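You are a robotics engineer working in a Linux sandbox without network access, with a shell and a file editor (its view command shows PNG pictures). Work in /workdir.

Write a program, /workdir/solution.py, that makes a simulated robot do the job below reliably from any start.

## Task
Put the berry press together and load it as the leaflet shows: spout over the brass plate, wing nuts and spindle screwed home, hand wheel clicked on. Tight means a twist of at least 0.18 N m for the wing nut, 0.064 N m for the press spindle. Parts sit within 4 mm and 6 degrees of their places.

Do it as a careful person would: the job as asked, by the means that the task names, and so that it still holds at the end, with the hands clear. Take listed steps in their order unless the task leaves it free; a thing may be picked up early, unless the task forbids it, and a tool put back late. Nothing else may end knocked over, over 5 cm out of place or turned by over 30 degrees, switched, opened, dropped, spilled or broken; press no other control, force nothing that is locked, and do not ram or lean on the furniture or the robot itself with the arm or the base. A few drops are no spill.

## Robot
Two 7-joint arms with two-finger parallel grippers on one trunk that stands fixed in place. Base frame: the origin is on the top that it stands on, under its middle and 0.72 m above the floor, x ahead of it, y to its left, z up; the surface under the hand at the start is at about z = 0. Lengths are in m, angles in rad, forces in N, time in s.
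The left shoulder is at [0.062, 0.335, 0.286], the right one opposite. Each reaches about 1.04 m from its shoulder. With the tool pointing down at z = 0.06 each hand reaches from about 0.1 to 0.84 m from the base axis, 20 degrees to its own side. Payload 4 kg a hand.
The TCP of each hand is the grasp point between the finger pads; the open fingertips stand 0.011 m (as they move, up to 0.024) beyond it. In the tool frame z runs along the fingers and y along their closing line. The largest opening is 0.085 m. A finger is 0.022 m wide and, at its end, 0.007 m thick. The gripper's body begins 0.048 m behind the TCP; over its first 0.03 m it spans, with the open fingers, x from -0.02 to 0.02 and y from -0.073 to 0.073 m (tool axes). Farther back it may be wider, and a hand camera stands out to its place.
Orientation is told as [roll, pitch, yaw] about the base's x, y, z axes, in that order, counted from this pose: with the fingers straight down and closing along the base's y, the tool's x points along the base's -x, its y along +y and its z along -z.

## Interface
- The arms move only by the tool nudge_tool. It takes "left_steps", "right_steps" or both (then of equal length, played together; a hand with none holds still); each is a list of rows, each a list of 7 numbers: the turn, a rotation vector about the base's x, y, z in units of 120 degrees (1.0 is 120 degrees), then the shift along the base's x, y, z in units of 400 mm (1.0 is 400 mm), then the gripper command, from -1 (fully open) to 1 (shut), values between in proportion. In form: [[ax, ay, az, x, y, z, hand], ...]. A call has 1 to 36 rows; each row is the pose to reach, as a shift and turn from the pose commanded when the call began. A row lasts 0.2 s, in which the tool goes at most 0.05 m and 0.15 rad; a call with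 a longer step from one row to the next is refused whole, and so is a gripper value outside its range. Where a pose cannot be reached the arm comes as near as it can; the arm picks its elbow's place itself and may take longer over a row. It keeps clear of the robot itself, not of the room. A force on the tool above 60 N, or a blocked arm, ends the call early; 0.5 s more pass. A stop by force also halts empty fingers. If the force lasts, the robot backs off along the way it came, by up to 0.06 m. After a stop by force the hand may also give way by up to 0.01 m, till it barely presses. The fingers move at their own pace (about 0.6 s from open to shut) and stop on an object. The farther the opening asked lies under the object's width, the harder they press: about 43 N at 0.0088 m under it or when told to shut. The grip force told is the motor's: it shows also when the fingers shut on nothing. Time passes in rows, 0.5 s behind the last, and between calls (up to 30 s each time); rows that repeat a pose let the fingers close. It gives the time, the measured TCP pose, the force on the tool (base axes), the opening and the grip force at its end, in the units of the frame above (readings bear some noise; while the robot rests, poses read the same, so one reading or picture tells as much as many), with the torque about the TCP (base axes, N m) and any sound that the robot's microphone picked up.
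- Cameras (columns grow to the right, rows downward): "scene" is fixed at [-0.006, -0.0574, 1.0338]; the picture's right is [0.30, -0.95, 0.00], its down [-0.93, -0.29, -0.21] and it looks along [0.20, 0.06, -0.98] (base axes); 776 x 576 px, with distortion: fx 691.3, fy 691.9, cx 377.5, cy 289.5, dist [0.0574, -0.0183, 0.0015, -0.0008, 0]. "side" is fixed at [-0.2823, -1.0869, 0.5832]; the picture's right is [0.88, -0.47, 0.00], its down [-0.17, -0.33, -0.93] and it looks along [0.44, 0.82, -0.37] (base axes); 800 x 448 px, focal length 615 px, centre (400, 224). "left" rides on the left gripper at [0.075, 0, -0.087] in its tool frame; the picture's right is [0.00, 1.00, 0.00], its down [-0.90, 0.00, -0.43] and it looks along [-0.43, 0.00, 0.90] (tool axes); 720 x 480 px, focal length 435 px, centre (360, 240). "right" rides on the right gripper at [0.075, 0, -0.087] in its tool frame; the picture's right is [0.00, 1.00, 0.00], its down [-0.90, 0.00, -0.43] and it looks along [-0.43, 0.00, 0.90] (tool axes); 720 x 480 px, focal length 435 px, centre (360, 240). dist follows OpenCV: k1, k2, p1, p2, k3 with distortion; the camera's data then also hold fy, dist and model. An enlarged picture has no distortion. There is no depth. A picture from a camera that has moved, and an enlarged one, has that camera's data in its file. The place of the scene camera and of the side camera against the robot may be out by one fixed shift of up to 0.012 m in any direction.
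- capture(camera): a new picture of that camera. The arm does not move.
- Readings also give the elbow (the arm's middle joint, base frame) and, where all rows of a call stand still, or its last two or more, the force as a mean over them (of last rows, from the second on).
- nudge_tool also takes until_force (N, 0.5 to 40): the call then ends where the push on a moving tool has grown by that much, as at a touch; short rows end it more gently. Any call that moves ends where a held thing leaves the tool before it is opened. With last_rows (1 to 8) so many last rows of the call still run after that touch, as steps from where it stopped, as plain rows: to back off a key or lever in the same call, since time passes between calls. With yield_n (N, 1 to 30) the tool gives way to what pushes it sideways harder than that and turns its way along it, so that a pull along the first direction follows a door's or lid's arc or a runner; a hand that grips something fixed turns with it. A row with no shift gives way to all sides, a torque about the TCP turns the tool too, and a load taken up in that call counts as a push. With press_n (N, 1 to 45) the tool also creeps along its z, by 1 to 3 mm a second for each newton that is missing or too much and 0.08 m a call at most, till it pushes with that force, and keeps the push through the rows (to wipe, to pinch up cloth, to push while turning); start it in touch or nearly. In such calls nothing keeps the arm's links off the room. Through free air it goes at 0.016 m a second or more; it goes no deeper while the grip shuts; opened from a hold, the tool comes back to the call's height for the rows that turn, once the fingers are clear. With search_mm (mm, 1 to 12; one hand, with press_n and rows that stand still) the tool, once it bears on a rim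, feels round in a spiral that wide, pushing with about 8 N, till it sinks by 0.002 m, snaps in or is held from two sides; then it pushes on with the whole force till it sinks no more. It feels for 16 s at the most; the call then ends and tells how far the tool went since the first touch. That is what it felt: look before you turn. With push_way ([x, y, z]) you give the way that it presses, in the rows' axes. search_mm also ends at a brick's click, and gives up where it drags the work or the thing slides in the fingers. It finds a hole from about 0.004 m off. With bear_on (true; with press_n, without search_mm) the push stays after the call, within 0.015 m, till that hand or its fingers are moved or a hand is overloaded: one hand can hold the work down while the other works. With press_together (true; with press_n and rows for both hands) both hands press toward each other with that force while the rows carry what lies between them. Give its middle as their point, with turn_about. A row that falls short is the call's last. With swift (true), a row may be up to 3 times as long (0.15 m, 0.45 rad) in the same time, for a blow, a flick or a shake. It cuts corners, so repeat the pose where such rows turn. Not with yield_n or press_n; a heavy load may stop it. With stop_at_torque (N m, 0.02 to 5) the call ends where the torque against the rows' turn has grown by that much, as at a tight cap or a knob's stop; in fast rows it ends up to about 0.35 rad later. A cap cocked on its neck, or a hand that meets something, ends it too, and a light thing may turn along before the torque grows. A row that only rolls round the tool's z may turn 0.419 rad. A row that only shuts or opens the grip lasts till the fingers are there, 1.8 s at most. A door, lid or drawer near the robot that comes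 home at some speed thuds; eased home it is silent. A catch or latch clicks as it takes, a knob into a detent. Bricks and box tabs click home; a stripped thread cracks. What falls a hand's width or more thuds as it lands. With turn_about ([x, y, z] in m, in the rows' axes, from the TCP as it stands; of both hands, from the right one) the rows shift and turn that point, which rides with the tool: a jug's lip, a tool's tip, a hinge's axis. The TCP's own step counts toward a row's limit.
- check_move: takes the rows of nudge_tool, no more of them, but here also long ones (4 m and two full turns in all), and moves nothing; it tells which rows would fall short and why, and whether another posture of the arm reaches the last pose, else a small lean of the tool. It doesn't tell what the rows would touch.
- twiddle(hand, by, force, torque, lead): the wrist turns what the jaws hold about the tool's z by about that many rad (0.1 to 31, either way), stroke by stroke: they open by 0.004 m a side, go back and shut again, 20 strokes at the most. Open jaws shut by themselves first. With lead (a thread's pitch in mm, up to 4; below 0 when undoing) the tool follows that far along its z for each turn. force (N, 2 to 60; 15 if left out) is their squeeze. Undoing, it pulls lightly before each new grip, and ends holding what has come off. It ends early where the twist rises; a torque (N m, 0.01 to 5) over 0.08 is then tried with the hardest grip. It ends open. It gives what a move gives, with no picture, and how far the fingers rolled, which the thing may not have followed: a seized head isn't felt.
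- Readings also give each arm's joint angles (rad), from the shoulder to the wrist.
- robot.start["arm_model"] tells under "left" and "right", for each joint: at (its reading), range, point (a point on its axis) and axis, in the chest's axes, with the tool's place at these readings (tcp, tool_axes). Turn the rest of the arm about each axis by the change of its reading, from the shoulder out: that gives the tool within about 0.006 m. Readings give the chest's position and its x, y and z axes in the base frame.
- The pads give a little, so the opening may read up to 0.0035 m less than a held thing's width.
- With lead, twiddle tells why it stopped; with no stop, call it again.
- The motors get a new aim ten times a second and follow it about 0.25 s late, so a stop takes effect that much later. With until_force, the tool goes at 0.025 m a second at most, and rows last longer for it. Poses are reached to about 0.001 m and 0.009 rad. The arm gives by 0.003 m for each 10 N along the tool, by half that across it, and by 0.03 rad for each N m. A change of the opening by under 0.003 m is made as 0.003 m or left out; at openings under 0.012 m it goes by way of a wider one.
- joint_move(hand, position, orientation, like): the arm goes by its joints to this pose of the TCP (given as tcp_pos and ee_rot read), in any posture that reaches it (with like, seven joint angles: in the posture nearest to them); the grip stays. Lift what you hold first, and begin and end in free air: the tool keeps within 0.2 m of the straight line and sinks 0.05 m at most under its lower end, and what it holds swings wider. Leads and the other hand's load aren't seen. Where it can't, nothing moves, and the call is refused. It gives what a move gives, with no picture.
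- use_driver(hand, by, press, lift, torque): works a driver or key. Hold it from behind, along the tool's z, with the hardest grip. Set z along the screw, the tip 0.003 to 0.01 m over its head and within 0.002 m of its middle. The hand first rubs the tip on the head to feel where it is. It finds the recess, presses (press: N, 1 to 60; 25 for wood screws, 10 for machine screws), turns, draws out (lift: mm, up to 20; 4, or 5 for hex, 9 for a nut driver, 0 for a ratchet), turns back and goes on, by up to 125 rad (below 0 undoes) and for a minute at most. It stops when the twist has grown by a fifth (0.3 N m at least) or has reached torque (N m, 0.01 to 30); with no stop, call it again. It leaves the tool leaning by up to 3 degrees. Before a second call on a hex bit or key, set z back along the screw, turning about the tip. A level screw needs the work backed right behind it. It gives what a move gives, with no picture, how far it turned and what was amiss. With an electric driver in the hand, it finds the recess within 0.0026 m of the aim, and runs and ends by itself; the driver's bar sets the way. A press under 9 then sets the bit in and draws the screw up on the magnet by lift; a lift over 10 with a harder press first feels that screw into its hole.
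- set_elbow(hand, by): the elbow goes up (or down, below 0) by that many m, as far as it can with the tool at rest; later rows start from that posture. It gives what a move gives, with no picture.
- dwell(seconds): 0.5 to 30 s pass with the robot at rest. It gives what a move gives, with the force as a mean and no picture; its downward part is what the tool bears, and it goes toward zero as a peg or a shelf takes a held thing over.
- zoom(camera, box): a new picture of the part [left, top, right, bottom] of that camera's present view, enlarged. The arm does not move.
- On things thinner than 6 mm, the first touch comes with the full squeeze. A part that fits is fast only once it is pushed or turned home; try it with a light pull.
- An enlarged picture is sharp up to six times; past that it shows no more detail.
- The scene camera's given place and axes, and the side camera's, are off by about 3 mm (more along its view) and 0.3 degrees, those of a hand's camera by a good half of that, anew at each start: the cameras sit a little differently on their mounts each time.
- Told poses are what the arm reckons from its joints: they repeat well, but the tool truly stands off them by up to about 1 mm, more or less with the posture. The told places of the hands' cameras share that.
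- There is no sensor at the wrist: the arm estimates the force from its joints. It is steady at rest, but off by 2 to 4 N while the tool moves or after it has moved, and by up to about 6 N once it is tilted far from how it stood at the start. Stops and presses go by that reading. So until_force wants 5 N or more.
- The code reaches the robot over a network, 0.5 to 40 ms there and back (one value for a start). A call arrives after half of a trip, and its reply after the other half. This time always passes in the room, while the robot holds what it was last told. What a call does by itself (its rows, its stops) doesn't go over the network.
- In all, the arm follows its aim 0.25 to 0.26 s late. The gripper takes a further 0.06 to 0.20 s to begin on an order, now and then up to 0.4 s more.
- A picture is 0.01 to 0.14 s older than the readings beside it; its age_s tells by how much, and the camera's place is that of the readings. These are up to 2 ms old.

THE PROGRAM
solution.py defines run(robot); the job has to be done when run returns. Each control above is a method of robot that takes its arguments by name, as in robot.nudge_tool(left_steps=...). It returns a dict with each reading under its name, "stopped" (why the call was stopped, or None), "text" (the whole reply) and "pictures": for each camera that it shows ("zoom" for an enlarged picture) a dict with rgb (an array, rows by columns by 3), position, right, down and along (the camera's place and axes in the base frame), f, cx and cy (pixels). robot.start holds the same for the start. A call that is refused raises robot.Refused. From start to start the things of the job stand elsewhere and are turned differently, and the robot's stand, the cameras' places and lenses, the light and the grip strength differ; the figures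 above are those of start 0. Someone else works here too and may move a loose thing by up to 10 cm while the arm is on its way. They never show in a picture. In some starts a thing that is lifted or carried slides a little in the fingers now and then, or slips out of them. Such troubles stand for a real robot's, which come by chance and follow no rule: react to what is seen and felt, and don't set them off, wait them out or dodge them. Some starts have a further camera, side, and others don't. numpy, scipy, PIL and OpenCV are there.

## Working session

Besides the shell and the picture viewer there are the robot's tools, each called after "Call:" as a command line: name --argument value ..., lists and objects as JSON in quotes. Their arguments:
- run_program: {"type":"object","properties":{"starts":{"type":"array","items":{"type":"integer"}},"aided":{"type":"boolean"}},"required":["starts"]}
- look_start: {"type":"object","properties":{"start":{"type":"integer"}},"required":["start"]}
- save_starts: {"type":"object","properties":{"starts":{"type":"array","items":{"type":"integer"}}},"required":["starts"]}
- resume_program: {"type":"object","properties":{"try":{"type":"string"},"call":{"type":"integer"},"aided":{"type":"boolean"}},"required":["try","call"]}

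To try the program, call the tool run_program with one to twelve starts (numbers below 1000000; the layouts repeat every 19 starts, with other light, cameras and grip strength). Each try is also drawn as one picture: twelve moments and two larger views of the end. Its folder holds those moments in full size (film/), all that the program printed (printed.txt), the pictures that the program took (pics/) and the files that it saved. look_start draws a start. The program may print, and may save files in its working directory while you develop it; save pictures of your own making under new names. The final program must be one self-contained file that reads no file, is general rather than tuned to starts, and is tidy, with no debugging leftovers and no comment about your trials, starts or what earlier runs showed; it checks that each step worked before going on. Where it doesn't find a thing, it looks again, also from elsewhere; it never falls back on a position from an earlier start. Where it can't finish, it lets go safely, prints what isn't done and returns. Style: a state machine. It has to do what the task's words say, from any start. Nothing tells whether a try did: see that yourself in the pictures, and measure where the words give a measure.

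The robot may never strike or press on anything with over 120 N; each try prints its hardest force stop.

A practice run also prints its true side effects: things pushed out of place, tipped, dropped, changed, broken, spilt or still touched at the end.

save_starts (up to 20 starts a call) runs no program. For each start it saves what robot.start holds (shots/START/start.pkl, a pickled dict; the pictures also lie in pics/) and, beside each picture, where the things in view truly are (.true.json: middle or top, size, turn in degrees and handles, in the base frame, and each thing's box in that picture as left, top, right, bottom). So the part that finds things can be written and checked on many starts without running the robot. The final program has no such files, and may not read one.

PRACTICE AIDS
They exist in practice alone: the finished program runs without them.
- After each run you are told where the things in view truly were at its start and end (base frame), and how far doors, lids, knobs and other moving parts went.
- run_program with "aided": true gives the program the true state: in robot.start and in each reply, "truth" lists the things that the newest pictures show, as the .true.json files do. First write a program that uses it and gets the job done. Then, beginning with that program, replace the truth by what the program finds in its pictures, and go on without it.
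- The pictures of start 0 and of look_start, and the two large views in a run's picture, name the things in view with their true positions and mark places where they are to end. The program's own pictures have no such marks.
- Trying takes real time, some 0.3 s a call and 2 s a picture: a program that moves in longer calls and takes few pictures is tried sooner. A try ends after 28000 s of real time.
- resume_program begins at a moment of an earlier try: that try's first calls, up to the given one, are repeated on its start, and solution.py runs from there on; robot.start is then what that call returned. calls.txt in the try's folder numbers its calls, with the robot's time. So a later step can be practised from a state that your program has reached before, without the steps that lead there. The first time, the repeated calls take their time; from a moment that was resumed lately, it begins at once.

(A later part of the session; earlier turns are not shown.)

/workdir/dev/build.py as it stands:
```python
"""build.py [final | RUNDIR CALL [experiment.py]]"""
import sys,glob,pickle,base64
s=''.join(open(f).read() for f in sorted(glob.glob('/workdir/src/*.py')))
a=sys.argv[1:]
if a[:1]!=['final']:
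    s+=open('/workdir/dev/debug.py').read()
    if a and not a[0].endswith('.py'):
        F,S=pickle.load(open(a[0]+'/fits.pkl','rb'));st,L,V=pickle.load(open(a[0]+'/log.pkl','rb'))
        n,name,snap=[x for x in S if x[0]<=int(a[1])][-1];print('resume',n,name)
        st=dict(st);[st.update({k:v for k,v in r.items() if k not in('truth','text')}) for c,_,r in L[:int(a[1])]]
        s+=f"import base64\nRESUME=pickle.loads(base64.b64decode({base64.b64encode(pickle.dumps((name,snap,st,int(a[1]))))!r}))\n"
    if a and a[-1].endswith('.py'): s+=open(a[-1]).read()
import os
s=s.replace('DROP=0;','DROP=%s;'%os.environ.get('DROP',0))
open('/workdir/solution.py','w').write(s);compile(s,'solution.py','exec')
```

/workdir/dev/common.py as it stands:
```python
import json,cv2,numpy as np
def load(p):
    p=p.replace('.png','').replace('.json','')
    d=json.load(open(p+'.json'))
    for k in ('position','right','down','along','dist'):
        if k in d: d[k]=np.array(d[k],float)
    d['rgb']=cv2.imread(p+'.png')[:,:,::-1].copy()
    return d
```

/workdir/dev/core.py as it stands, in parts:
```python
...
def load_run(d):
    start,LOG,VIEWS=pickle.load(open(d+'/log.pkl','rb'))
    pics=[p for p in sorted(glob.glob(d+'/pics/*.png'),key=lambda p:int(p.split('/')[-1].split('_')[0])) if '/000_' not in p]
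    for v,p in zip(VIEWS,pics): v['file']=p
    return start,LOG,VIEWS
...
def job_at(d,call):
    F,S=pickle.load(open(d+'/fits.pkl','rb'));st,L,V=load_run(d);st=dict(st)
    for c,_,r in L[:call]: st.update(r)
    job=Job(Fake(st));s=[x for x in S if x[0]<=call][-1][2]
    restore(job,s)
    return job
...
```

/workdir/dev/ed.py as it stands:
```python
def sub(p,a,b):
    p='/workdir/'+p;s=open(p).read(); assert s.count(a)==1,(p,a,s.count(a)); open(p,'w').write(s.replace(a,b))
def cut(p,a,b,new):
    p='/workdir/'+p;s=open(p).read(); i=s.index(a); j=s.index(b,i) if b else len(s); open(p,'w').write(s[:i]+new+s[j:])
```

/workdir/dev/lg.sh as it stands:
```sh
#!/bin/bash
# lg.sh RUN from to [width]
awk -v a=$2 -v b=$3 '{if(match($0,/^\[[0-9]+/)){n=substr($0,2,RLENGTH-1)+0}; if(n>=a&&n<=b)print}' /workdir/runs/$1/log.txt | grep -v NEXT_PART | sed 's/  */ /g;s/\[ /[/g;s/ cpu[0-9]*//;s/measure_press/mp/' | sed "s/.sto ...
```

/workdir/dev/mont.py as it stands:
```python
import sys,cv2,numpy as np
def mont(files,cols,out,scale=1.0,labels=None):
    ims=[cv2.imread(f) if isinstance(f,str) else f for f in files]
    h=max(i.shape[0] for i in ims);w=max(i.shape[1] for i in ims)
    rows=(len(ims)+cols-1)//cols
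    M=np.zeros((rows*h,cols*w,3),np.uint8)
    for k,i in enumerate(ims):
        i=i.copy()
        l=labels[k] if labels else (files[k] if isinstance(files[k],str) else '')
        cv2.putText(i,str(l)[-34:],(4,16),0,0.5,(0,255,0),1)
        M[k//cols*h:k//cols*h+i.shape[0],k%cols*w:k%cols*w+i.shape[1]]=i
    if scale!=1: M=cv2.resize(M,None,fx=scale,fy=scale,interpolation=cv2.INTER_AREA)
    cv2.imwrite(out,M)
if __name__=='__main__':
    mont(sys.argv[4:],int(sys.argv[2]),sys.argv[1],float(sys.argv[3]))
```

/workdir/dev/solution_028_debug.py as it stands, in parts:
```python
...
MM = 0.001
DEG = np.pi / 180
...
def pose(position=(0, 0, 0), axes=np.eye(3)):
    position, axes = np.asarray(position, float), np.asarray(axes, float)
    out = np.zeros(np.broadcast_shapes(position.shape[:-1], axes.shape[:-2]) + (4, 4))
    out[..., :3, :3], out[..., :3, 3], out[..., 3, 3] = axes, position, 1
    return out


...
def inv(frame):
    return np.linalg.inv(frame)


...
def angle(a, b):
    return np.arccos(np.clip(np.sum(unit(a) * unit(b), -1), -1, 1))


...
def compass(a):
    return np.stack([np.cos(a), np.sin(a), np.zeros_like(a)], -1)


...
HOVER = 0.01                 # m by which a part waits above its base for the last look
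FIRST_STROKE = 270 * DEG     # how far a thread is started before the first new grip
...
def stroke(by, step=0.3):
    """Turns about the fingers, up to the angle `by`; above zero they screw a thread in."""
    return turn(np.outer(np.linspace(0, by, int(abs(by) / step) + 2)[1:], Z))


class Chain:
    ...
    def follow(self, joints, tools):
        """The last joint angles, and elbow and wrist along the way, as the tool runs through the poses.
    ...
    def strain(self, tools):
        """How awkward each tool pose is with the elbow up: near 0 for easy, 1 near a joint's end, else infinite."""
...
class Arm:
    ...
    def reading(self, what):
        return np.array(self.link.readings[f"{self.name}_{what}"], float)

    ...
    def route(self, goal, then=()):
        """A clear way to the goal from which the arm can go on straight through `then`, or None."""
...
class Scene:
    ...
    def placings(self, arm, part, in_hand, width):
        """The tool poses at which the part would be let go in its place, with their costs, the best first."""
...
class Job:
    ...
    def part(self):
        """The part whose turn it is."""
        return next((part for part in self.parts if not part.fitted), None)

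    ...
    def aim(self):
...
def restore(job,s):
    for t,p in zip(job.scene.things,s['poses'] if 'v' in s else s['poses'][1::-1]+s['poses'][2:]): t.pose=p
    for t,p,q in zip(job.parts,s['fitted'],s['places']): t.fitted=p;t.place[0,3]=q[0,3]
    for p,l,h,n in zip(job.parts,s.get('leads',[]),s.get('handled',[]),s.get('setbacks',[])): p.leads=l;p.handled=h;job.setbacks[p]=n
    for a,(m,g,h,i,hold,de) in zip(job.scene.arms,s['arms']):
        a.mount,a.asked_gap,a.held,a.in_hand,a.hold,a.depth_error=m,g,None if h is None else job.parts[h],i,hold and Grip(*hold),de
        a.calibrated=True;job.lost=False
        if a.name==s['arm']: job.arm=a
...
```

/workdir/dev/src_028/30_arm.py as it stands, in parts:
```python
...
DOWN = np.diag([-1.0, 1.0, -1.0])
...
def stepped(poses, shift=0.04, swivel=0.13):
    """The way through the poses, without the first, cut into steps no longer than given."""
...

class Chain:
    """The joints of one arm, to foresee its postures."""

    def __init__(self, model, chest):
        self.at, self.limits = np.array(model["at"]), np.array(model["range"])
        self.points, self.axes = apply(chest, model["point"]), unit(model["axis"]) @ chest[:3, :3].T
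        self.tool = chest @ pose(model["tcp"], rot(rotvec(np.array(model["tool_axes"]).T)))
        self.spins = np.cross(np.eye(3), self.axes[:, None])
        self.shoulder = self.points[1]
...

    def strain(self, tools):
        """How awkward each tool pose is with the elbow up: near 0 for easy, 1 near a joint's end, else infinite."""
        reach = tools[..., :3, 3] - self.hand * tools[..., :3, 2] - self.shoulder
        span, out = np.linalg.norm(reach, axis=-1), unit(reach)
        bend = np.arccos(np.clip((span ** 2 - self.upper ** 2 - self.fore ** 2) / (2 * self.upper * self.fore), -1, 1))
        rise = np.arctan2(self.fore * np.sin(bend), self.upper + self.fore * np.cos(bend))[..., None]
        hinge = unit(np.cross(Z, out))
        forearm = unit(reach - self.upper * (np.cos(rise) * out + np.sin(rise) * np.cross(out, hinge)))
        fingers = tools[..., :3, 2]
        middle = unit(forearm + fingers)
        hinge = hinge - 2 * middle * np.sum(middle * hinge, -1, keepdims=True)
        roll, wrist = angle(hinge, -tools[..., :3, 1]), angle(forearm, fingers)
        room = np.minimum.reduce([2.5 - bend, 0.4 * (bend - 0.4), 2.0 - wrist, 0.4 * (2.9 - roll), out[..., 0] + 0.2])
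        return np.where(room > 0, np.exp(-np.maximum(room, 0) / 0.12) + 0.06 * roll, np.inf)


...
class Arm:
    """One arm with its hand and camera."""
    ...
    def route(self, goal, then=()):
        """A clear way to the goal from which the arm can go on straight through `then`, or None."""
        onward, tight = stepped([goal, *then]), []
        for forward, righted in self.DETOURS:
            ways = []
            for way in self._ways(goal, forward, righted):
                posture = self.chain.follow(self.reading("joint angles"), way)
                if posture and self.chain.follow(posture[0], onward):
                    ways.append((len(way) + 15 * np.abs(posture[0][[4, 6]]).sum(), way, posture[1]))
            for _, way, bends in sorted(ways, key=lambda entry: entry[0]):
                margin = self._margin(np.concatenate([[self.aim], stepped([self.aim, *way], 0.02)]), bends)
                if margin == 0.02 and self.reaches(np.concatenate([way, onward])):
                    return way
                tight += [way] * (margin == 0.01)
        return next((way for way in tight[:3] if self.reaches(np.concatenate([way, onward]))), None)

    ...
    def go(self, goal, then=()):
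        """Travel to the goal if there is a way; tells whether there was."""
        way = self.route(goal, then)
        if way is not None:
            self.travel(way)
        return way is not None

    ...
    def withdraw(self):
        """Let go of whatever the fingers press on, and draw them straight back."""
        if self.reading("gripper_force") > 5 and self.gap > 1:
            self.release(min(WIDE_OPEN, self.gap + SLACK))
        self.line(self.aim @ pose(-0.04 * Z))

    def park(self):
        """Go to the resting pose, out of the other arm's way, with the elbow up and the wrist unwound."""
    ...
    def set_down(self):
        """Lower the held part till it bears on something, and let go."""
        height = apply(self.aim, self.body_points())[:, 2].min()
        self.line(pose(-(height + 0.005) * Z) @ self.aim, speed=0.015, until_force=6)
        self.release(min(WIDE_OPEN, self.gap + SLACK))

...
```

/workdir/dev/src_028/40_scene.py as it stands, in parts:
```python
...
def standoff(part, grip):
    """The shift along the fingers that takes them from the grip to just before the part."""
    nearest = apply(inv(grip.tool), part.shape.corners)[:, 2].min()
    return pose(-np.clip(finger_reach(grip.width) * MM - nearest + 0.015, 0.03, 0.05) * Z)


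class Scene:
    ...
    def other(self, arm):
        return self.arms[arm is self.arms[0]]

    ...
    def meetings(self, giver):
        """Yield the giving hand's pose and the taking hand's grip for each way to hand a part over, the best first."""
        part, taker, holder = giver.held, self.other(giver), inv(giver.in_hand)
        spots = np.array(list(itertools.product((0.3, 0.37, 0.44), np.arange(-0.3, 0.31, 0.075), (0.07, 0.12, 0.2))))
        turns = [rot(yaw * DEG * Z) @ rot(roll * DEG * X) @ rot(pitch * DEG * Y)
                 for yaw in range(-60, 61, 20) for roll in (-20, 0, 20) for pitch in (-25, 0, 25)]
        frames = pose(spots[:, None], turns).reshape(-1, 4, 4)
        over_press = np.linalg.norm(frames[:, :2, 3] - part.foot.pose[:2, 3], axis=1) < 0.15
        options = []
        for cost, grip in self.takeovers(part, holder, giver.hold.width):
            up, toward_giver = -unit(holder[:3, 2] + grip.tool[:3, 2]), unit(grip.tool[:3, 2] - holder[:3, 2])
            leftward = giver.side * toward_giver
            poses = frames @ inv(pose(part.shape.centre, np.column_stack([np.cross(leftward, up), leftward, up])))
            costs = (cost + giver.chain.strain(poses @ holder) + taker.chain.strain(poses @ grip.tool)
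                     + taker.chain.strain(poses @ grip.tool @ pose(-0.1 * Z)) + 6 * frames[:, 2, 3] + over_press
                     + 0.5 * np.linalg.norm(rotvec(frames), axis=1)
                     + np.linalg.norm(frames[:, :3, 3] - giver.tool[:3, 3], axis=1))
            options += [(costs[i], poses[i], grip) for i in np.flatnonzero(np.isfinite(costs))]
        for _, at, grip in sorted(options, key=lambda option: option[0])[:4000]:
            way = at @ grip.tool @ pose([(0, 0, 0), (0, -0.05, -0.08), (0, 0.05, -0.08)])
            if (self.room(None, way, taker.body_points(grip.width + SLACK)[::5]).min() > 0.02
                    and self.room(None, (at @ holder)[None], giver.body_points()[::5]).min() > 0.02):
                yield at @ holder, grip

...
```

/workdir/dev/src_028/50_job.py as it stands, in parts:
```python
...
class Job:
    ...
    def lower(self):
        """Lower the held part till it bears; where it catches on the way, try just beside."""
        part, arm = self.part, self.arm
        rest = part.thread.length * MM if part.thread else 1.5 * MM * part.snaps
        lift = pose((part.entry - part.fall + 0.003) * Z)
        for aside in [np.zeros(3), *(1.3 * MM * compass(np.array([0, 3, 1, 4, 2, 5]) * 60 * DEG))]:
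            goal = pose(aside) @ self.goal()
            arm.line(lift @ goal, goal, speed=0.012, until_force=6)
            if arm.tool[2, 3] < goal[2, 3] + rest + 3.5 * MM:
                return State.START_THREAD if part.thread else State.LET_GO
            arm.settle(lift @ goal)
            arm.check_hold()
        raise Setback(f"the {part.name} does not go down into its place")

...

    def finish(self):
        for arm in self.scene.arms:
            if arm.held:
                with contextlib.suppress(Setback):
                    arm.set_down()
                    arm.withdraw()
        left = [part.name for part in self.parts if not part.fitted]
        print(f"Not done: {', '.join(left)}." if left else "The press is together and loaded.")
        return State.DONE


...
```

```bash
cd /workdir/dev; python - <<'E'
from core import *
for d,c in (('028_start57',689),('028_start58',552)):
    job=job_at('../runs/'+d,c);a=job.arm;w=a.route(a.rest);print(a.chain.follow(a.reading('joint angles'),w)[0], a.chain.strain(a.tool))
    L=load_run('../runs/'+d)[1]
    for i in range(c-18,c):
        r=L[i][2]
        if 'left_steps' in L[i][1] and L[i][0]=='nudge_tool': print(i+1,np.round(r['left_joint angles'],2),np.round(r['left_tcp_pos'],3))
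E
grep -h -B3 "take .* final True" ../runs/02[58]_*/log.txt | grep -A1 " hand_over " | grep take | sed 's/.*take/take/' | cut -c1-140
```

```text
[-1.217  0.585 -1.552  1.382 -2.55  -1.719  2.557] 0.030285223360322588
676 [-0.05  1.35 -1.21  1.87 -0.93 -0.22  1.87] [ 0.416 -0.189  0.105]
678 [ 0.04  1.41 -1.42  2.05 -0.81 -0.58  1.67] [ 0.325 -0.211  0.141]
680 [ 0.29  1.03 -0.99  1.74 -1.66 -0.22  2.36] [ 0.371 -0.249  0.122]
682 [ 0.38  1.09 -0.93  1.66 -1.59 -0.21  2.29] [ 0.371 -0.278  0.092]
683 [ 0.38  1.09 -0.92  1.66 -1.59 -0.21  2.3 ] [ 0.371 -0.278  0.092]
[-1.21   0.645 -1.64   1.382 -2.485 -1.764  2.489] 0.017030846341879253
539 [-0.06  1.37 -1.22  1.89 -0.83 -0.24  1.61] [ 0.41  -0.185  0.099]
541 [ 0.05  1.36 -1.4   2.04 -0.8  -0.54  1.45] [ 0.328 -0.215  0.147]
543 [ 0.29  1.03 -0.99  1.75 -1.59 -0.22  1.98] [ 0.369 -0.248  0.122]
545 [ 0.38  1.09 -0.94  1.67 -1.49 -0.21  1.89] [ 0.369 -0.277  0.093]
546 [ 0.38  1.09 -0.94  1.67 -1.49 -0.21  1.89] [ 0.37  -0.277  0.093]
take left w 28 cost 0.00 final True lean 0 worldlean 44 q [ 0.22  0.88 -0.7   1.72 -0.46  0.22  0.58]
take right w 5 cost 0.50 final True lean 0 worldlean 81 q [ 0.46  1.02 -0.33  1.85 -2.15  1.02  2.25]
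take left w 28 cost 0.00 final True lean 0 worldlean 46 q [ 0.38  0.95 -0.66  1.58 -0.44  0.19  0.99]
take right w 16 cost 0.20 final True lean 0 worldlean 61 q [-0.68  0.88 -0.12  2.1  -0.85  1.09  1.35]
take left w 28 cost 0.00 final True lean 0 worldlean 45 q [ 0.04  0.85 -0.71  1.87 -0.83  0.25  1.1 ]
take left w 28 cost 0.00 final True lean 0 worldlean 46 q [ 0.11  0.8  -0.58  1.89 -1.14  0.33  1.28]
take left w 28 cost 0.00 final True lean 0 worldlean 45 q [ 0.39  0.94 -0.63  1.55 -0.44  0.24  1.02]
take left w 16 cost 0.20 final True lean 0 worldlean 61 q [ 0.17  0.83 -0.35  1.95 -1.65  0.73  1.16]
take left w 28 cost 0.00 final True lean 0 worldlean 46 q [ 0.38  0.95 -0.64  1.56 -0.47  0.23  0.83]
take left w 28 cost 0.00 final True lean 0 worldlean 25 q [ 0.78  0.89  0.05  1.21 -0.56  0.94 -1.66]
take left w 28 cost 0.00 final True lean 0 worldlean 45 q [ 0.6   0.85 -0.26  1.57 -1.14  0.4   1.08]
take left w 16 cost 0.20 final True lean 0 worldlean 59 q [-0.48  0.89  0.    1.91 -0.93  1.21  1.24]
take left w 28 cost 0.00 final True lean 0 worldlean 38 q [ 0.5   0.9  -0.55  1.45 -0.11  0.38  1.19]
take left w 16 cost 0.20 final True lean 0 worldlean 54 q [ 0.03  1.17 -0.98  1.77 -0.43  0.02  0.42]
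take left w 28 cost 0.00 final True lean 0 worldlean 45 q [ 0.52  0.87 -0.42  1.58 -1.    0.3   1.35]
take left w 28 cost 0.00 final True lean 0 worldlean 46 q [ 0.3   1.02 -0.84  1.56  0.34  0.21  2.15]
take left w 28 cost 0.00 final True lean 0 worldlean 45 q [ 0.29  1.03 -0.99  1.74 -1.66 -0.22  2.36]
take left w 28 cost 0.00 final True lean 0 worldlean 45 q [ 0.29  1.03 -0.99  1.75 -1.59 -0.22  1.98]
take right w 28 cost 0.00 final True lean 0 worldlean 38 q [ 0.51  0.9  -0.55  1.42 -0.11  0.42  1.02]
take left w 28 cost 0.00 final True lean 0 worldlean 45 q [ 0.13  0.79 -0.56  1.88 -1.14  0.34  1.41]
take left w 28 cost 0.00 final True lean 0 worldlean 45 q [ 0.21  0.9  -0.7   1.73 -0.61  0.21  1.36]
take left w 16 cost 0.45 final True lean 0 worldlean 40 q [ 1.04  0.74 -0.04  1.76  0.77 -0.08  0.6 ]
take left w 28 cost 0.00 final True lean 0 worldlean 37 q [ 0.51  0.9  -0.55  1.43 -0.08  0.41  0.96]
take left w 28 cost 0.00 final True lean 0 worldlean 45 q [ 0.42  0.92 -0.58  1.56 -0.57  0.25  0.78]
take right w 16 cost 0.20 final True lean 0 worldlean 60 q [-0.66  0.87 -0.11  2.11 -0.87  1.08  1.36]
take left w 28 cost 0.00 final True lean 0 worldlean 46 q [ 0.02  0.86 -0.74  1.88 -0.82  0.23  1.12]
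take left w 28 cost 0.00 final True lean 0 worldlean 46 q [ 0.16  0.77 -0.48  1.89 -1.25  0.41  1.11]
take left w 28 cost 0.00 final True lean 0 worldlean 46 q [ 0.39  0.94 -0.63  1.56 -0.5   0.22  0.89]
take left w 16 cost 0.20 final True lean 0 worldlean 61 q [ 0.27  0.89 -0.44  1.81 -1.68  0.58  1.09]
take left w 28 cost 0.00 final True lean 0 worldlean 46 q [ 0.38  0.95 -0.65  1.56 -0.45  0.22  0.85]
take left w 28 cost 0.00 final True lean 0 worldlean 23 q [ 0.8   0.91  0.05  1.16 -0.51  0.99 -1.72]
take left w 28 cost 0.00 final True lean 0 worldlean 45 q [ 0.59  0.85 -0.29  1.58 -1.16  0.36  1.22]
```

```bash
cd /workdir/dev; cat > e.py <<'E'
from ed import *
p='src/30_arm.py'
sub(p,'''    def strain(self, tools):
        """How awkward each tool pose is with the elbow up: near 0 for easy, 1 near a joint's end, else infinite."""
''','''    def strain(self, tools, straight=0):
        """How awkward each tool pose is with the elbow up: near 0 for easy, 1 near a joint's end, else infinite.

        A straight wrist, which may flip over on the way there or back, costs `straight`.
        """
''')
sub(p,'''        return np.where(room > 0, np.exp(-np.maximum(room, 0) / 0.12) + 0.06 * roll, np.inf)
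''','''        cost = np.exp(-np.maximum(room, 0) / 0.12) + 0.06 * roll + straight * np.exp(-(wrist / 0.5) ** 2)
        return np.where(room > 0, cost, np.inf)
''')
p='src/40_scene.py'
sub(p,"taker.chain.strain(poses @ grip.tool @ pose(-0.1 * Z))","taker.chain.strain(poses @ grip.tool @ pose(-0.1 * Z), STR)")
E
python e.py; cat > t36.py <<'E'
from core import *
import core,os
core.STR=float(os.environ.get('STR',0))
def tele(a,way):
    q=a.chain.follow(a.reading('joint angles'),way)[0];T=way[-1];R=a.link.readings
    R[a.name+'_joint angles']=q;R[a.name+'_tcp_pos']=T[:3,3];R[a.name+'_ee_rot']=Rotation.from_matrix(T[:3,:3]@DOWN).as_euler('xyz');a.aim=T
Arm.travel=tele
for d in sys.argv[1:]:
    for n,name,s in pickle.load(open(d+'/fits.pkl','rb'))[1]:
        if name!='hand_over': continue
        job=job_at(d,n);restore(job,s);self=job;part, giver, taker = self.part, self.arm, self.scene.other(self.arm)
        for k,(tool, grip) in enumerate(itertools.islice(self.scene.meetings(giver), 0, 150, 5)):
            if not giver.go(tool, [tool @ pose(-0.06 * Z)]): continue
            part.pose = giver.tool @ giver.in_hand
            first, second, before, goal = part.pose @ grip.tool @ np.array([pose((0, -0.05, -0.08)), pose((0, 0.05, -0.08)), standoff(part, grip), pose()])
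            if taker.go(first, [second, before, goal]): break
        else: continue
        q0=taker.reading('joint angles');tele(taker,stepped([first,second,before,goal]))
        print(d[-7:],n,part.name[:8],k,(part.centre/MM).round(),'g',giver.reading('joint angles')[4:].round(1),'t',q0[4:].round(2),taker.reading('joint angles')[4:].round(2),'lean',round(angle(goal[:3,2],-Z)/DEG))
E
cat par.sh; STR=2 ./par.sh t36.py ../runs/028_* 
```

```text
#!/bin/bash
# par.sh script dirs... : run on two halves
s=$1; shift; a=("$@"); n=$(( (${#a[@]}+1)/2 ))
export OMP_NUM_THREADS=1 OPENBLAS_NUM_THREADS=1
python $s "${a[@]:0:$n}" > /tmp/p0 2>&1 &
python $s "${a[@]:$n}" > /tmp/p1 2>&1; wait; cat /tmp/p0 /tmp/p1
start57 605 press sp 0 [ 440. -300.   70.] g [0.2 0.7 1.6] t [-1.77  0.75  2.16] [-1.98  0.65  2.26] lean 65
start57 671 press sp 0 [ 370. -300.   70.] g [-0.6  1.3 -0.8] t [-0.62  0.72  0.84] [-0.66  0.57  0.81] lean 50
start58 534 press sp 0 [ 370. -300.   70.] g [-0.6  1.3 -0.8] t [-0.53  0.71  0.87] [-0.57  0.54  0.83] lean 50
start59 594 press sp 0 [440.   0.  70.] g [-0.7  0.9 -1.2] t [-0.24  1.2   0.77] [-0.21  1.03  0.83] lean 28
start60 575 press sp 0 [440.  75.  70.] g [0.6 0.1 0.7] t [-0.99  0.92  1.02] [-1.2   0.74  1.04] lean 45
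start61 603 press sp 0 [ 440. -225.   70.] g [-0.1  0.5  1.7] t [-1.6   0.54  2.06] [-1.93  0.48  2.26] lean 65
start62 539 wing nut 0 [ 440. -225.   70.] g [0.1 1.1 1.4] t [0.34 1.02 1.84] [0.38 0.77 1.82] lean 46
start62 674 press sp 0 [ 370. -300.   70.] g [-0.3  1.1 -1.2] t [-0.29  0.92  1.  ] [-0.32  0.71  0.98] lean 44
start63 592 press sp 0 [ 440. -300.   70.] g [0.3 0.7 1.5] t [-1.53  0.26  2.25] [-2.06  0.28  2.65] lean 65
start64 359 wing nut 0 [ 370. -225.   70.] g [ 0.  -0.3 -1.8] t [-0.8   1.28  1.25] [-0.95  1.03  1.44] lean 62
start64 605 press sp 0 [440.   0.  70.] g [-0.   0.2  1.4] t [-0.91  0.66  1.2 ] [-1.12  0.41  1.27] lean 45
start65 591 press sp 0 [440. -75.  70.] g [-1.2  0.6 -0.5] t [-1.    0.54  1.14] [-1.18  0.31  1.19] lean 45
start66 618 press sp 0 [ 440. -300.   70.] g [-0.1  0.7  1.9] t [-1.5   0.22  2.25] [-2.06  0.28  2.65] lean 65
start67 451 wing nut 0 [ 440. -225.  120.] g [-0.5  0.8 -0.9] t [-1.73  0.66  1.27] [-1.82  0.53  1.21] lean 61
start67 579 press sp 0 [ 370. -300.   70.] g [-0.2  1.1  1.9] t [-0.56  0.7   0.8 ] [-0.59  0.55  0.76] lean 50
start68 266 press yo 0 [ 440. -225.   70.] g [-1.   0.7 -0.8] t [-0.41  0.91 -1.79] [-0.41  0.89 -1.79] lean 23
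start68 561 press sp 0 [ 370. -300.   70.] g [-0.6  1.3 -0.8] t [-0.82  0.79  0.97] [-0.87  0.64  0.94] lean 50
```

```bash
cd /workdir/dev; cp src_028/30_arm.py src_028/40_scene.py ../src/; python - <<'E'
import pickle,glob,numpy as np
for d in sorted(glob.glob('../runs/02[58]_*')):
    L=pickle.load(open(d+'/log.pkl','rb'))[1];S=pickle.load(open(d+'/fits.pkl','rb'))[1];out={}
    for i,(c,a,r) in enumerate(L):
        for h in('left','right'):
            if c=='nudge_tool' and h+'_steps' in a and h+'_joint angles' in r and r[h+'_joint angles'][5]<0:
                s=[x for x in S if x[0]<=i][-1];out.setdefault((s[0],s[1],h[0]),[]).append(tuple(np.round(r[h+'_joint angles'][4:6],1).tolist()))
    if out: print(d[-11:],{k:min(v,key=lambda q:q[1]) for k,v in out.items()})
E
```

```text
025_start45 {(433, 'hand_over', 'l'): (-0.4, -0.4)}
025_start46 {(570, 'hand_over', 'l'): (-1.3, -0.0)}
025_start49 {(617, 'hand_over', 'l'): (-0.9, -0.2)}
025_start51 {(367, 'hand_over', 'r'): (0.0, -0.1)}
025_start54 {(552, 'hand_over', 'l'): (-0.7, -0.2)}
028_start57 {(671, 'hand_over', 'l'): (-0.8, -0.6), (689, 'put_down', 'l'): (-2.2, -1.4), (693, 'recover', 'l'): (-2.6, -1.7)}
028_start58 {(534, 'hand_over', 'l'): (-0.8, -0.5), (552, 'put_down', 'l'): (-2.2, -1.4), (556, 'recover', 'l'): (-2.6, -1.7)}
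028_start62 {(539, 'hand_over', 'l'): (0.7, -0.2)}
028_start64 {(359, 'hand_over', 'l'): (0.0, -0.3)}
```

```bash
cd /workdir/dev; cat > e.py <<'E'
from ed import *
p='src/30_arm.py'
sub(p,'''        """A clear way to the goal from which the arm can go on straight through `then`, or None."""
        onward, tight = stepped([goal, *then]), []
''','''        """A clear way to the goal that does not flip the wrist and lets the arm go on through `then`, or None."""
        joints, onward, tight = self.reading("joint angles"), stepped([goal, *then]), []
''')
sub(p,'''                posture = self.chain.follow(self.reading("joint angles"), way)
                if posture and self.chain.follow(posture[0], onward):
''','''                posture = self.chain.follow(joints, way)
                if posture and not posture[0][5] < 0 < joints[5] and self.chain.follow(posture[0], onward):
''')
p='src/50_job.py'
sub(p,"""        for aside in [np.zeros(3), *(1.3 * MM * compass(np.array([0, 3, 1, 4, 2, 5]) * 60 * DEG))]:
""","""        around = np.array([0, 3, 1, 4, 2, 5]) * 60 * DEG
        for aside in [np.zeros(3), *(1.3 * MM * compass(around)), *(2.2 * MM * compass(around + 30 * DEG))]:
""")
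cut(p,'    def finish(self):','        left = [part','''    def finish(self):
        for arm in self.scene.arms:
            with contextlib.suppress(Setback):
                if arm.held:
                    arm.set_down()
                    arm.withdraw()
                arm.park()
''')
E
python e.py; ./par.sh t36.py ../runs/028_* ../runs/025_start4[569] ../runs/025_start5[14] | awk '$5!=0 || /-0.[0-9]+ +[0-9.-]+ *\] lean/'; ./lg.sh 028_start59 40 130 190 | grep -v "nudge_tool .* {} \[\]" | cut -c1-200 | head -24
```

```text
start62 539 wing nut 0 [ 370. -300.   70.] g [0.4 1.  1.7] t [0.77 0.2  0.74] [ 0.84 -0.08  0.55] lean 40
start51 367 wing nut 1 [440. 150.  70.] g [-0.4  0.4  1.5] t [-0.85  1.42  0.81] [-0.99  1.28  0.79] lean 64
start54 409 wing nut 0 [ 440. -225.   70.] g [-0.8  0.9 -0.5] t [-0.36  0.06  0.42] [-0.41 -0.02  0.36] lean 53
[41 t46] AIM JUICE PAN left
 fit0 mp press foot s 0.71 d [0.6 -0.1 -1.3] r [0. 0. 0.1] at [319.7 96.4 -1.3] tilt 0.0 yaw -159.1 
[46 t80] LOCATE JUICE PAN left
 fit1 locate juice pan s 0.70 d [0.6 0.1 0.1] r [-0.2 -0.5 -0.1] at [375.6 308. 9.4] tilt 0.2 yaw -153.8 
[51 t85] PICK JUICE PAN left
 take left w 18 cost 0.17 final True lean 8 worldlean 8 q [-0.32 0.45 -0.45 2.24 0.53 0.64 0.56]
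 fit2 take juice pan s 0.66 d [-0.2 0.1 0. ] r [0. -0. -0.] at [375.7 308.1 9.4] tilt 0.2 yaw -153.8 
 # 55 nudge_tool left {'until_force': 8} ['stopped in row 12 (left hand): FORCE'] z 58.7 F [0. 0.1 1.7] M [-0.1 -0.01 0.21] gap 30.4 grip 0.2 q7 0.49
 [55] SETBACK in pick juice pan: the fingers met something on the way to the juice pan
[55 t93] RECOVER JUICE PAN left
[58 t98] AIM JUICE PAN left
 fit3 mp press foot s 0.64 d [0.4 -0.2 -1.7] r [0. 0. 0.] at [320.1 96.2 -1.7] tilt 0.0 yaw -159.0 
[63 t103] LOCATE JUICE PAN left
 fit4 locate juice pan s 0.16 d [5.1 -0.9 6.5] r [-4.1 104.2 92.8] at [370.9 307.4 15.1] tilt 89.1 yaw -26.6 
 fit5 locate juice pan s 0.34 d [39.7 -25.3 9.8] r [37.8 -59.1 107.7] at [416.6 309.8 33.7] tilt 58.7 yaw -18.3 
[68 t108] AIM JUICE PAN left
 [68] SETBACK in aim juice pan: the juice pan is not to be seen where it was expected
[68 t108] RECOVER JUICE PAN left
 # 72 joint_move left {} [] z 379.6 F [0.6 -0.3 1.2] M [0.23 -0.02 0.02] gap 30.4 grip 0.1 q7 0.03
[72 t116] SURVEY JUICE PAN left
[110 t151] AIM JUICE PAN left
 fit6 mp press foot s 0.69 d [0.7 -0.3 -0.2] r [0. 0. 0.] at [320.1 96.2 -0.2] tilt 0.0 yaw -159.1 
[115 t176] LOCATE JUICE PAN left
 fit7 locate juice pan s 0.79 d [0.5 0.2 0.9] r [0.1 -0.2 -0.1] at [367.5 388.9 9.7] tilt 0.2 yaw -153.4 
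```

```bash
cd /workdir/dev; cat >> t36.py <<'E'
        giver.held=None;taker.held,taker.hold,taker.in_hand=part,grip,inv(grip.tool);tele(giver,stepped([giver.aim,giver.aim@pose(-.06*Z)]));ok=giver.go(giver.rest)
        lift = pose((part.entry - part.fall + HOVER) * Z);onward = [pose(), *stroke(FIRST_STROKE)] if part.thread else [pose()]
        if not any(taker.go(lift @ tool, tool @ onward) for _, tool in self.scene.placings(taker, part, taker.in_hand, grip.width)[:8]) or not ok: print('   NO CARRY',ok)
E
./par.sh t36.py ../runs/028_* ../runs/025_start4[569] ../runs/025_start5[14] | grep -B1 -E "NO CARRY|start5[78]"
```

```text
start57 605 press sp 0 [ 440. -300.   70.] g [0.1 0.8 1.8] t [-1.01  0.49  1.2 ] [-1.06  0.34  1.17] lean 45
start57 671 press sp 0 [ 370. -300.   70.] g [-0.7  0.9 -0.3] t [-0.6   0.19  1.04] [-0.63  0.04  1.  ] lean 45
start58 534 press sp 0 [ 370. -300.   70.] g [-0.7  0.9 -0.3] t [-0.58  0.15  0.86] [-0.61  0.03  0.81] lean 45
--
start64 359 wing nut 0 [ 370. -225.   70.] g [2.9 0.3 1.7] t [-0.8   1.28  1.25] [-0.95  1.03  1.44] lean 62
   NO CARRY False
```

```bash
cd /workdir/dev; cat > e.py <<'E'
from ed import *
p='src/30_arm.py'
sub(p,"if posture and not posture[0][5] < 0 < joints[5] and self.chain","if posture and flipped(posture[0]) <= flipped(joints) and self.chain")
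sub(p,'''class Chain:''','''def flipped(joints):
    """Whether the wrist is bent the other way than usual, from where it is hard to unwind."""
    return joints[5] < 0 or abs(joints[4]) > 2.4


class Chain:''')
E
python e.py; ./par.sh t36.py ../runs/028_* ../runs/025_* > /tmp/o36; wc -l /tmp/o36; awk '$5!=0' /tmp/o36
```

```text
34 /tmp/o36
   NO CARRY True
start51 367 wing nut 1 [440. 150.  70.] g [-0.4  0.4  1.5] t [-0.85  1.42  0.81] [-0.99  1.28  0.79] lean 64
```

```bash
cd /workdir/dev; cat > t37.py <<'E'
"""twist at the last strokes of each screwing, and sounds"""
import pickle,sys,numpy as np,collections
for d in sys.argv[1:]:
    L=pickle.load(open(d+'/log.pkl','rb'))[1];S=pickle.load(open(d+'/fits.pkl','rb'))[1];o=[]
    for (n,name,s),(m,_,_) in zip(S,S[1:]):
        if name!='screw': continue
        h=s['arm'];T=[]
        for i in range(n+1,m):
            a,b=L[i-1][2],L[i][2]
            if L[i][0]=='nudge_tool' and h+'_torque' in a and b[h+'_finger_gap']-a[h+'_finger_gap']>.004: T.append(a[h+'_torque'][2]-b[h+'_torque'][2])
        o.append(f"{len(T)}:{np.round(T[-3:],2)}")
    print(d[-11:],*o,dict(collections.Counter(str(r.get('heard'))[:28] for _,_,r in L if r.get('heard'))))
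E
python t37.py ../runs/028_*
```

```text
028_start57 14:[-0.13 -0.19  0.43] 13:[ 0.07 -0.19  0.7 ] 8:[0.26 0.04 0.25] {'snap': 1}
028_start58 13:[ 0.02 -0.17  0.57] 12:[ 0.02 -0.17  0.48] 9:[ 0.03 -0.07  0.47] {'snap': 1}
028_start59 12:[ 0.07 -0.12  0.56] 13:[-0.09 -0.13  0.61] 5:[ 0.11 -0.09  0.3 ] {'snap': 1}
028_start60 12:[-0.05 -0.21  0.54] 13:[ 0.08 -0.12  0.76] 5:[ 0.1  -0.1   0.33] {'snap': 1}
028_start61 14:[-0.06 -0.22  0.59] 14:[-0.04 -0.22  0.79] 6:[-0.16  0.13  0.34] {'snap': 1}
028_start62 14:[ 0.03 -0.29  0.6 ] 14:[ 0.   -0.21  0.77] 3:[0.06 0.07 0.33] {'snap': 1}
028_start63 12:[ 0.05 -0.21  0.71] 14:[-0.08 -0.27  0.67] 4:[ 0.04 -0.08  0.46] {'snap': 1}
028_start64 12:[ 0.1  -0.11  0.66] 13:[-0.06 -0.04  0.74] 4:[ 0.1  -0.02  0.56] {'snap': 1}
028_start65 13:[ 0.09 -0.2   0.99] 12:[-0.02  0.18  0.83] 5:[ 0.11 -0.08  0.43] {'snap': 1}
028_start66 14:[ 0.1  -0.15  0.74] 12:[ 0.08 -0.22  0.61] 4:[-0.06  0.19  0.27] {'snap': 1}
028_start67 14:[ 0.06 -0.17  0.81] 12:[-0.06 -0.35  0.44] 5:[ 0.08 -0.19  0.37] {'snap': 1}
028_start68 17:[ 0.05 -0.26  0.6 ] 13:[ 0.2  -0.19  0.65] 8:[-0.02 -0.03  0.28] {'snap': 1}
```

```bash
cd /workdir/dev; grep -B1 "NO CARRY" /tmp/o36; cd ..; python dev/build.py final; wc -l solution.py; awk 'length>120{print FILENAME":"FNR": "length": "$0}' src/*.py; cat src/10_shape.py src/12_parts.py
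```

```text
start43 114 juice pa 0 [440. 300. 120.] g [0.4 1.2 1.7] t [-2.15  1.05  2.36] [-2.15  0.96  2.3 ] lean 82
   NO CARRY True
2063 solution.py
src/14_things.py:162: 121:         return bool(self.thread) and beside < 2.5 * MM and abs(above) < (self.thread.length + 2) * MM and askew < 7 * DEG
src/14_things.py:195: 130:     strainer = Part("strainer plate", strainer_shape(), WHITE, pan, 18, 20, top_grips(57.4, 5) + side_grips(57.4, 12, depths=[2]),
src/22_survey.py:10: 121:             red, green, blue = cv2.split(np.log(cv2.GaussianBlur(view.picture.rgb.astype(np.float32), (0, 0), 0.8) + 10))
src/22_survey.py:55: 123:         """Yield the places, `lifts` above the grid, that have the thing's tint over about its size; the clearest first."""
src/30_arm.py:231: 131:         points = [finger_shape(round(max(self.gap, self.asked_gap) if gap is None else min(gap, WIDE_OPEN))).surface, PALM.surface]
src/40_scene.py:29: 124:     return np.where((tips > 0) & (rest > 2 * MM), np.exp(-np.abs(tips) / 0.002) + 2 * np.exp(-np.abs(rest) / 0.007), np.inf)
src/40_scene.py:68: 121:         return pose(np.clip(-self.room(None, part.pose[None], part.shape.corners, [part])[0], 0, 3 * MM) * Z) @ part.pose
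src/40_scene.py:90: 122:         solids = [(finger_shape(round(min(gap, WIDE_OPEN))), holder) for gap in (width, width + SLACK)] + [(PALM, holder)]
src/40_scene.py:157: 126:         up = rot(unit(lean) * np.interp(np.linalg.norm(lean) / DEG, (0, 45, 80, 85), (0, 45, 45, 0)) * DEG) @ -arm.tool[:3, 2]
src/50_job.py:119: 124:             finds += [(0.7 * merit, at) for merit, at in survey.at(thing, thing.seat, press) + survey.on_press(thing, press)
src/50_job.py:124: 126:             if merit > 0.3 * self.LEAST_MERIT and all(np.linalg.norm(centre - other) > 0.6 * shape.radius for other in taken):
src/50_job.py:435: 125:         if not any(arm.go(tool, [pose(-0.035 * Z) @ tool]) for tool in itertools.islice(self.scene.restings(arm), 0, 60, 3)):
# ----------------------------------------------------------------------------
# Models of the things: their sharp edges and their solid bodies
# ----------------------------------------------------------------------------

class Shape:
    """Edges to look for, and solids that hide edges or stand in the way. Built in mm.

    A rounded shape shows its edges only where they make its outline.
    """

    def __init__(self, spacing, rounded=False):
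        self.spacing, self.rounded = spacing, rounded
        self.points = np.zeros((0, 3))
        self.tangents = np.zeros((0, 3))
        self.flanks = np.zeros(0)
        self.tubes = []
        self.hulls = []
        self.facets = []
        self.corners = np.zeros((0, 3))

    def _edge(self, points, tangents, flank=0.0):
        self.points = np.vstack([self.points, points * MM])
        self.tangents = np.vstack([self.tangents, np.broadcast_to(unit(tangents), points.shape)])
        self.flanks = np.r_[self.flanks, np.full(len(points), flank * MM)]
        return self

    def _solid(self, corners):
        self.corners = np.vstack([self.corners, corners * MM])
        self.centre = (self.corners.min(0) + self.corners.max(0)) / 2
        self.radius = np.linalg.norm(self.corners - self.centre, axis=1).max()
        return self

    def ring(self, r, z, x=0, y=0):
        a = np.linspace(0, 2 * np.pi, max(12, int(2 * np.pi * r / self.spacing)), endpoint=False)
        return self._edge(r * compass(a) + [x, y, z], compass(a + np.pi / 2))

    def line(self, a, b, flank=0.0):
        a, b = np.asarray(a, float), np.asarray(b, float)
        count = max(1, round(np.linalg.norm(b - a) / self.spacing))
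        return self._edge(a + np.outer((np.arange(count) + 0.5) / count, b - a), b - a, flank)

    def loop(self, corners):
        for a, b in zip(corners, np.roll(corners, 1, 0)):
            self.line(a, b)
        return self

    def frame(self, xs, ys, z):
        return self.loop([(xs[0], ys[0], z), (xs[1], ys[0], z), (xs[1], ys[1], z), (xs[0], ys[1], z)])

    def wall(self, r, z0, z1, x=0, y=0):
        """The two outlines of a cylinder, which shift with the place of the eye."""
        return self.line((x, y, z0), (x, y, z1), r).line((x, y, z0), (x, y, z1), -r)

    def tube(self, r, z0, z1, bore=0, x=0, y=0):
        self.tubes.append([v * MM for v in (r, z0, z1, bore, x, y)])
        rim = r * compass(np.arange(24) * 15 * DEG)
        return self._solid(np.vstack([rim + [x, y, z0], rim + [x, y, z1]]))

    def hull(self, corners):
        corners = np.asarray(corners, float)
        hull = ConvexHull(corners * MM)
        self.hulls.append(np.unique(hull.equations.round(6) + 0.0, axis=0).astype(np.float32))
        self.facets.extend(hull.points[hull.simplices])
        return self._solid(corners)

    def box(self, xs, ys, zs):
        return self.hull(list(itertools.product(xs, ys, zs)))

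    def surface(self):
        """Points spread over the solids."""
        step, found = max(self.spacing, 3) * MM, []
        for r, z0, z1, bore, x, y in self.tubes:
            circles = [(r, z) for z in np.linspace(z0, z1, int((z1 - z0) / step) + 2)]
            circles += itertools.product(np.arange(bore, r, step), (z0, z1))
            found += [a * compass(np.linspace(0, 2 * np.pi, int(2 * np.pi * a / step) + 2)) + [x, y, z]
                      for a, z in circles]
        for facet in self.facets:
            n = int(np.linalg.norm(facet - np.roll(facet, 1, 0), axis=1).max() / step) + 1
            found.append(np.array([(i, j, n - i - j) for i in range(n + 1) for j in range(n + 1 - i)]) @ facet / n)
        found = np.vstack([self.corners] + found)
        return found[np.unique(np.round(found / step), axis=0, return_index=True)[1]]

    @property
    def skin(self):
        """Some fifty of these points."""
        return self.surface[::len(self.surface) // 50 + 1]

    def edges(self, eyes, pick):
        """The picked edge points as seen from each eye: eyes by points by 3."""
        way = eyes[:, None] - self.points[pick]
        side = unit(np.stack([-way[..., 1], way[..., 0], np.zeros(way.shape[:2])], -1))
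        return self.points[pick] + side * self.flanks[pick, None]

    def hides(self, points, eyes, beyond=False, graze=0.0008):
        """Whether the line of sight from each point to its eye runs through a solid, also `beyond` the point."""
        way = unit(eyes[:, None] - points).astype(np.float32) + np.float32(1e-7)
        points = points.astype(np.float32)
        hidden = np.zeros(points.shape[:2], bool)
        flat = way[..., 0] ** 2 + way[..., 1] ** 2
        skin, begin = 0.3 * graze, -1 if beyond else 0
        for r, z0, z1, bore, x, y in self.tubes:
            a, b = (z0 + skin - points[..., 2]) / way[..., 2], (z1 - skin - points[..., 2]) / way[..., 2]
            px, py = points[..., 0] - x, points[..., 1] - y
            mid = -(px * way[..., 0] + py * way[..., 1]) / flat
            miss = px ** 2 + py ** 2 - mid ** 2 * flat
            half = np.sqrt(np.maximum((r - skin) ** 2 - miss, 0) / flat)
            enter = np.maximum(np.maximum(np.minimum(a, b), mid - half), begin)
            leave = np.minimum(np.maximum(a, b), mid + half)
            depth = leave - enter
            if bore:
                half = np.sqrt(np.maximum((bore + skin) ** 2 - miss, 0) / flat)
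                depth -= np.maximum(np.minimum(leave, mid + half) - np.maximum(enter, mid - half), 0)
            hidden |= depth > graze
        for planes in self.hulls:
            slope = planes[:, :3] @ way.reshape(-1, 3).T + np.float32(1e-9)
            reach = -(planes[:, :3] @ points.reshape(-1, 3).T + planes[:, 3:] + skin) / slope
            enter = np.where(slope < 0, reach, begin).max(0)
            leave = np.where(slope > 0, reach, 9).min(0)
            hidden |= (leave - enter > graze).reshape(hidden.shape)
        return hidden

    def distance(self, points):
        """About how far each point is outside the solids; below zero inside."""
        best = np.full(len(points), np.inf)
        for r, z0, z1, bore, x, y in self.tubes:
            radial = np.hypot(points[:, 0] - x, points[:, 1] - y)
            a = np.maximum(radial - r, bore - radial) if bore else radial - r
            b = np.maximum(z0 - points[:, 2], points[:, 2] - z1)
            best = np.minimum(best, np.where((a > 0) & (b > 0), np.hypot(a, b), np.maximum(a, b)))
        for planes in self.hulls:
            best = np.minimum(best, (planes[:, :3] @ points.T + planes[:, 3:]).max(0))
        return best


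POST = 69            # mm from the middle of the press to each post
FLIP = rot(X * np.pi)


def foot_shape():
    """The origin is under the middle of the ring; the brass plate lies toward -y."""
    s = Shape(3).box((-86, 86), (-74, 60), (0, 13.2)).tube(55.8, 12, 20.2, bore=52)
    s.ring(55.8, 20.1).ring(52, 20.4).frame((-32.4, 32.4), (-70, -57.6), 13.9)
    s.frame((-85.8, 85.8), (-73.5, 59.4), 12.9)
    for x in (-POST, POST):
        s.tube(7.5, 12, 112.8, x=x).wall(7.55, 20, 112, x=x).ring(7.55, 112.8, x=x)
        s.tube(4, 112, 138.9, x=x).wall(4.05, 114, 137, x=x).ring(3.1, 139.7, x=x)
    return s


def pan_shape():
    """The spout points toward -y."""
    s = Shape(2).tube(50.8, 0, 23.9, bore=47.5).tube(50.8, 0, 3.5).box((-8.6, 8.6), (-76, -50), (9, 11))
    s.ring(50.8, 23.9).ring(47.5, 23.8).ring(50.9, 1).wall(50.9, 2, 23)
    s.spacing = 1
    for side in (-1, 1):
        s.box((6.4 * side, 8.6 * side), (-76, -50), (9, 21.2))
        for x, z in ((8.6, 21.2), (6.4, 21.2), (8.6, 9)):
            s.line((x * side, -52, z), (x * side, -76, z))
    return s.line((-8, -76.2, 10.3), (8, -76.2, 10.3))


def strainer_shape():
    s = Shape(2).tube(46, 0, 4).tube(28.7, 3, 12.6).tube(27.2, 12, 14)
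    return s.ring(46, 4).ring(46, 0).ring(28.7, 4).ring(28.7, 12.6).ring(27.2, 14)


def cage_shape():
    s = Shape(2).tube(36, 0, 60, bore=30.5).wall(36.4, 1, 59)
    for z in (0, 60):
        s.ring(35.8, z).ring(30.5, z)
    for z in (7, 15, 45, 53):
        s.ring(36.6, z)
    return s


def pouch_shape():
    s = Shape(1.5, rounded=True).wall(26.7, 10, 26)
    for r, z in ((26.7, 10), (26, 5.4), (24.6, 2), (20, -0.5)):
        s.tube(r, z, 36 - z).ring(r, z).ring(r, 36 - z)
    return s


def plate_shape():
    s = Shape(1.5).tube(29, 0, 10).tube(7, 9, 22.4).tube(5.6, 22, 24).ring(29, 10).ring(29, 0).wall(29, 0, 10)
    s.spacing = 0.8
    return s.ring(7, 22.4).ring(5.6, 24).wall(7, 11, 22)


def block_shape():
    s = Shape(1).tube(17, 0, 16, bore=8).tube(17, 15, 21.1).tube(16, 21, 22).wall(17, 0, 21)
    return s.ring(9, 22.3).ring(16, 22.1).ring(17, 21.1).ring(17, 15.6).ring(17, 0).ring(8, 0)


def yoke_shape():
    s = Shape(2.5).box((-84, 84), (-14, 14), (0, 11.8)).tube(12.6, 11, 17.4, bore=6.6)
    s.frame((-84, 84), (-14, 14), 11.8).frame((-84, 84), (-14, 14), 0)
    s.spacing = 1
    for z in (0, 11.8):
        s.ring(5, z, x=POST).ring(5, z, x=-POST)
    return s.ring(12.6, 17.4).ring(6.6, 17.3).ring(7.4, 18).ring(6.6, 0)


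def nut_shape():
    """The wings stand along x."""
    s = Shape(0.8).tube(8, 0, 9.6, bore=4.3).wall(8, 1, 9).ring(8, 9.5).ring(8, 0.5)
    s.ring(4.3, 9.5).ring(5, 10.1).ring(4.3, 0.4)
    wing = [(8.2, 2.2), (11.7, 3.3), (17.8, 9.9), (17.9, 17.6), (13.4, 19), (6.9, 10.9)]
    for side in (-1, 1):
        s.hull([(side * x, y, z) for x, z in wing for y in (-1.85, 1.85)])
        for y, ((x0, z0), (x1, z1)) in itertools.product((-1.85, 1.85), zip(wing, wing[1:])):
            s.line((side * x0, y, z0), (side * x1, y, z1))
        for x, z in wing[2:5]:
            s.line((side * x, -1.6, z), (side * x, 1.6, z))
    return s


def spindle_shape():
    s = Shape(0.8).tube(4.4, 0, 2).tube(5.5, 1.5, 45).tube(13.4, 44.2, 56.5).tube(12.6, 56, 57.3)
    s.tube(5, 56, 67.2).tube(4, 67, 68.2).wall(5.9, 2, 40).wall(13.8, 45, 56).wall(5, 57.7, 66.7)
    s.ring(13.7, 44.2).ring(13.7, 56.5).ring(12.9, 57.3).ring(5, 57.3).ring(4.1, 68.2)
    s.spacing = 0.4
    return s.ring(5.7, 0.8)


def wheel_shape():
    s = Shape(1.5).tube(29, 2.5, 10.5, bore=22.9).tube(27, 0.5, 12.5, bore=22.9).tube(11, 0, 15.5)
    s.tube(3, 15, 18).ring(29, 10.5).ring(29, 2.5).wall(29, 3, 10).ring(11, 15.5).ring(5.5, 0)
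    return s.ring(27, 12.5).ring(22.9, 12.5).ring(27, 0.5).ring(22.9, 0.5)


def board_shape():
    return Shape(5).box((-140, 140), (-120, 120), (0, 10)).frame((-140, 140), (-120, 120), 10)


def socket_shape():
    """The wooden socket on one of the boards."""
    s = Shape(1.5).tube(14, 0, 27.8, bore=7).wall(14, 1, 27)
    return s.ring(14, 27.6).ring(7, 27.7).ring(14, 0)


def leaflet_shape():
    """A sheet that leans back on its stand, facing -x."""
    sheet = [(-96, -210, 7), (-96, 210, 7), (53, 210, 264), (53, -210, 264)]
    return Shape(8).hull(sheet + list(itertools.product((-96, 97), (-210, 210), (0,)))).loop(sheet)


def mast_shape():
    """The robot's own mast, between the arms."""
    s = Shape(10).tube(60, 0, 90).box((-120, 90), (-35, 35), (80, 125))
    return s.hull([(x + dx, y, z) for x, z in ((0, 100), (-150, 800)) for dx in (-30, 30) for y in (-30, 30)])


def finger_reach(gap):
    """How far the fingertips stand beyond the TCP at an opening, both in mm."""
    return np.sqrt(57.5 ** 2 - (gap / 2 - 5.5) ** 2) - 33


def pad_shape(gap):
    """The edges of the two finger pads that the hand's own camera sees."""
    s, tip, inner = Shape(0.5), finger_reach(gap) + 0.8, gap * 0.504
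    for side in (-1, 1):
        face, seam, back = side * inner, side * (inner + 1.5), side * (inner + 6.65)
        s.box((-10, 10), (face, back), (tip - 35, tip - 3))
        for x, y in ((11, seam), (11, back), (-11, face)):
            s.line((x, y, tip - 5), (x, y, tip - 36))
        s.line((10.3, face, tip - 2.4), (10.3, back, tip - 2.4)).line((11, seam, tip - 37.5), (11, back, tip - 37.5))
        s.line((6, face, tip), (-6, face, tip))
    return s


@functools.lru_cache(None)
def finger_shape(gap):
    """Both fingers with their links, in the tool's axes, at an opening in whole mm."""
    s, tip, y = Shape(3), finger_reach(gap), gap / 2
    heel = (61 + 0.1 * gap, -68 - 0.3 * gap)
    outlines = [
        (11, [(y, tip), (y + 7, tip), (y + 7, tip - 38), (y, tip - 38)]),
        (8, [(y + 7, tip - 6), (y + 13, tip - 6), (y + 13, tip - 38), (y + 7, tip - 38)]),
        (19.5, [(y, tip - 38), (y + 14, tip - 36), (6, -80), (20, -80)]),
        (13.5, [(y + 13, tip - 36), (y + 28, tip - 43), (y + 32, tip - 50), heel, (heel[0], heel[1] + 9), (30, -88)]),
    ]
    for side, (half, outline) in itertools.product((-1, 1), outlines):
        s.hull([(x, side * a, b) for a, b in outline for x in (-half, half)])
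    return s


def palm_shape():
    """The rest of the hand with its cameras, and the wrist, in the tool's axes."""
    s = Shape(9).hull([(x, side * y, z) for x in (-18, 18) for side in (-1, 1)
                       for y, z in ((20, -48), (43, -80), (38, -105))])
    s.tube(39, -250, -104).tube(46, -355, -250).box((-55, -30), (-18, 18), (-121, -83))
    return s.box((36, 100), (-18, 18), (-125, -83)).box((33, 81), (-46, 46), (-168, -138))


PALM = palm_shape()
MAST = mast_shape()
COLUMN = Shape(10).tube(52, 0, 160).tube(72, 150, 335)
UPPER_ARM = Shape(25).tube(60, 0, 465)
FOREARM = Shape(25).tube(52, 0, 315)
```

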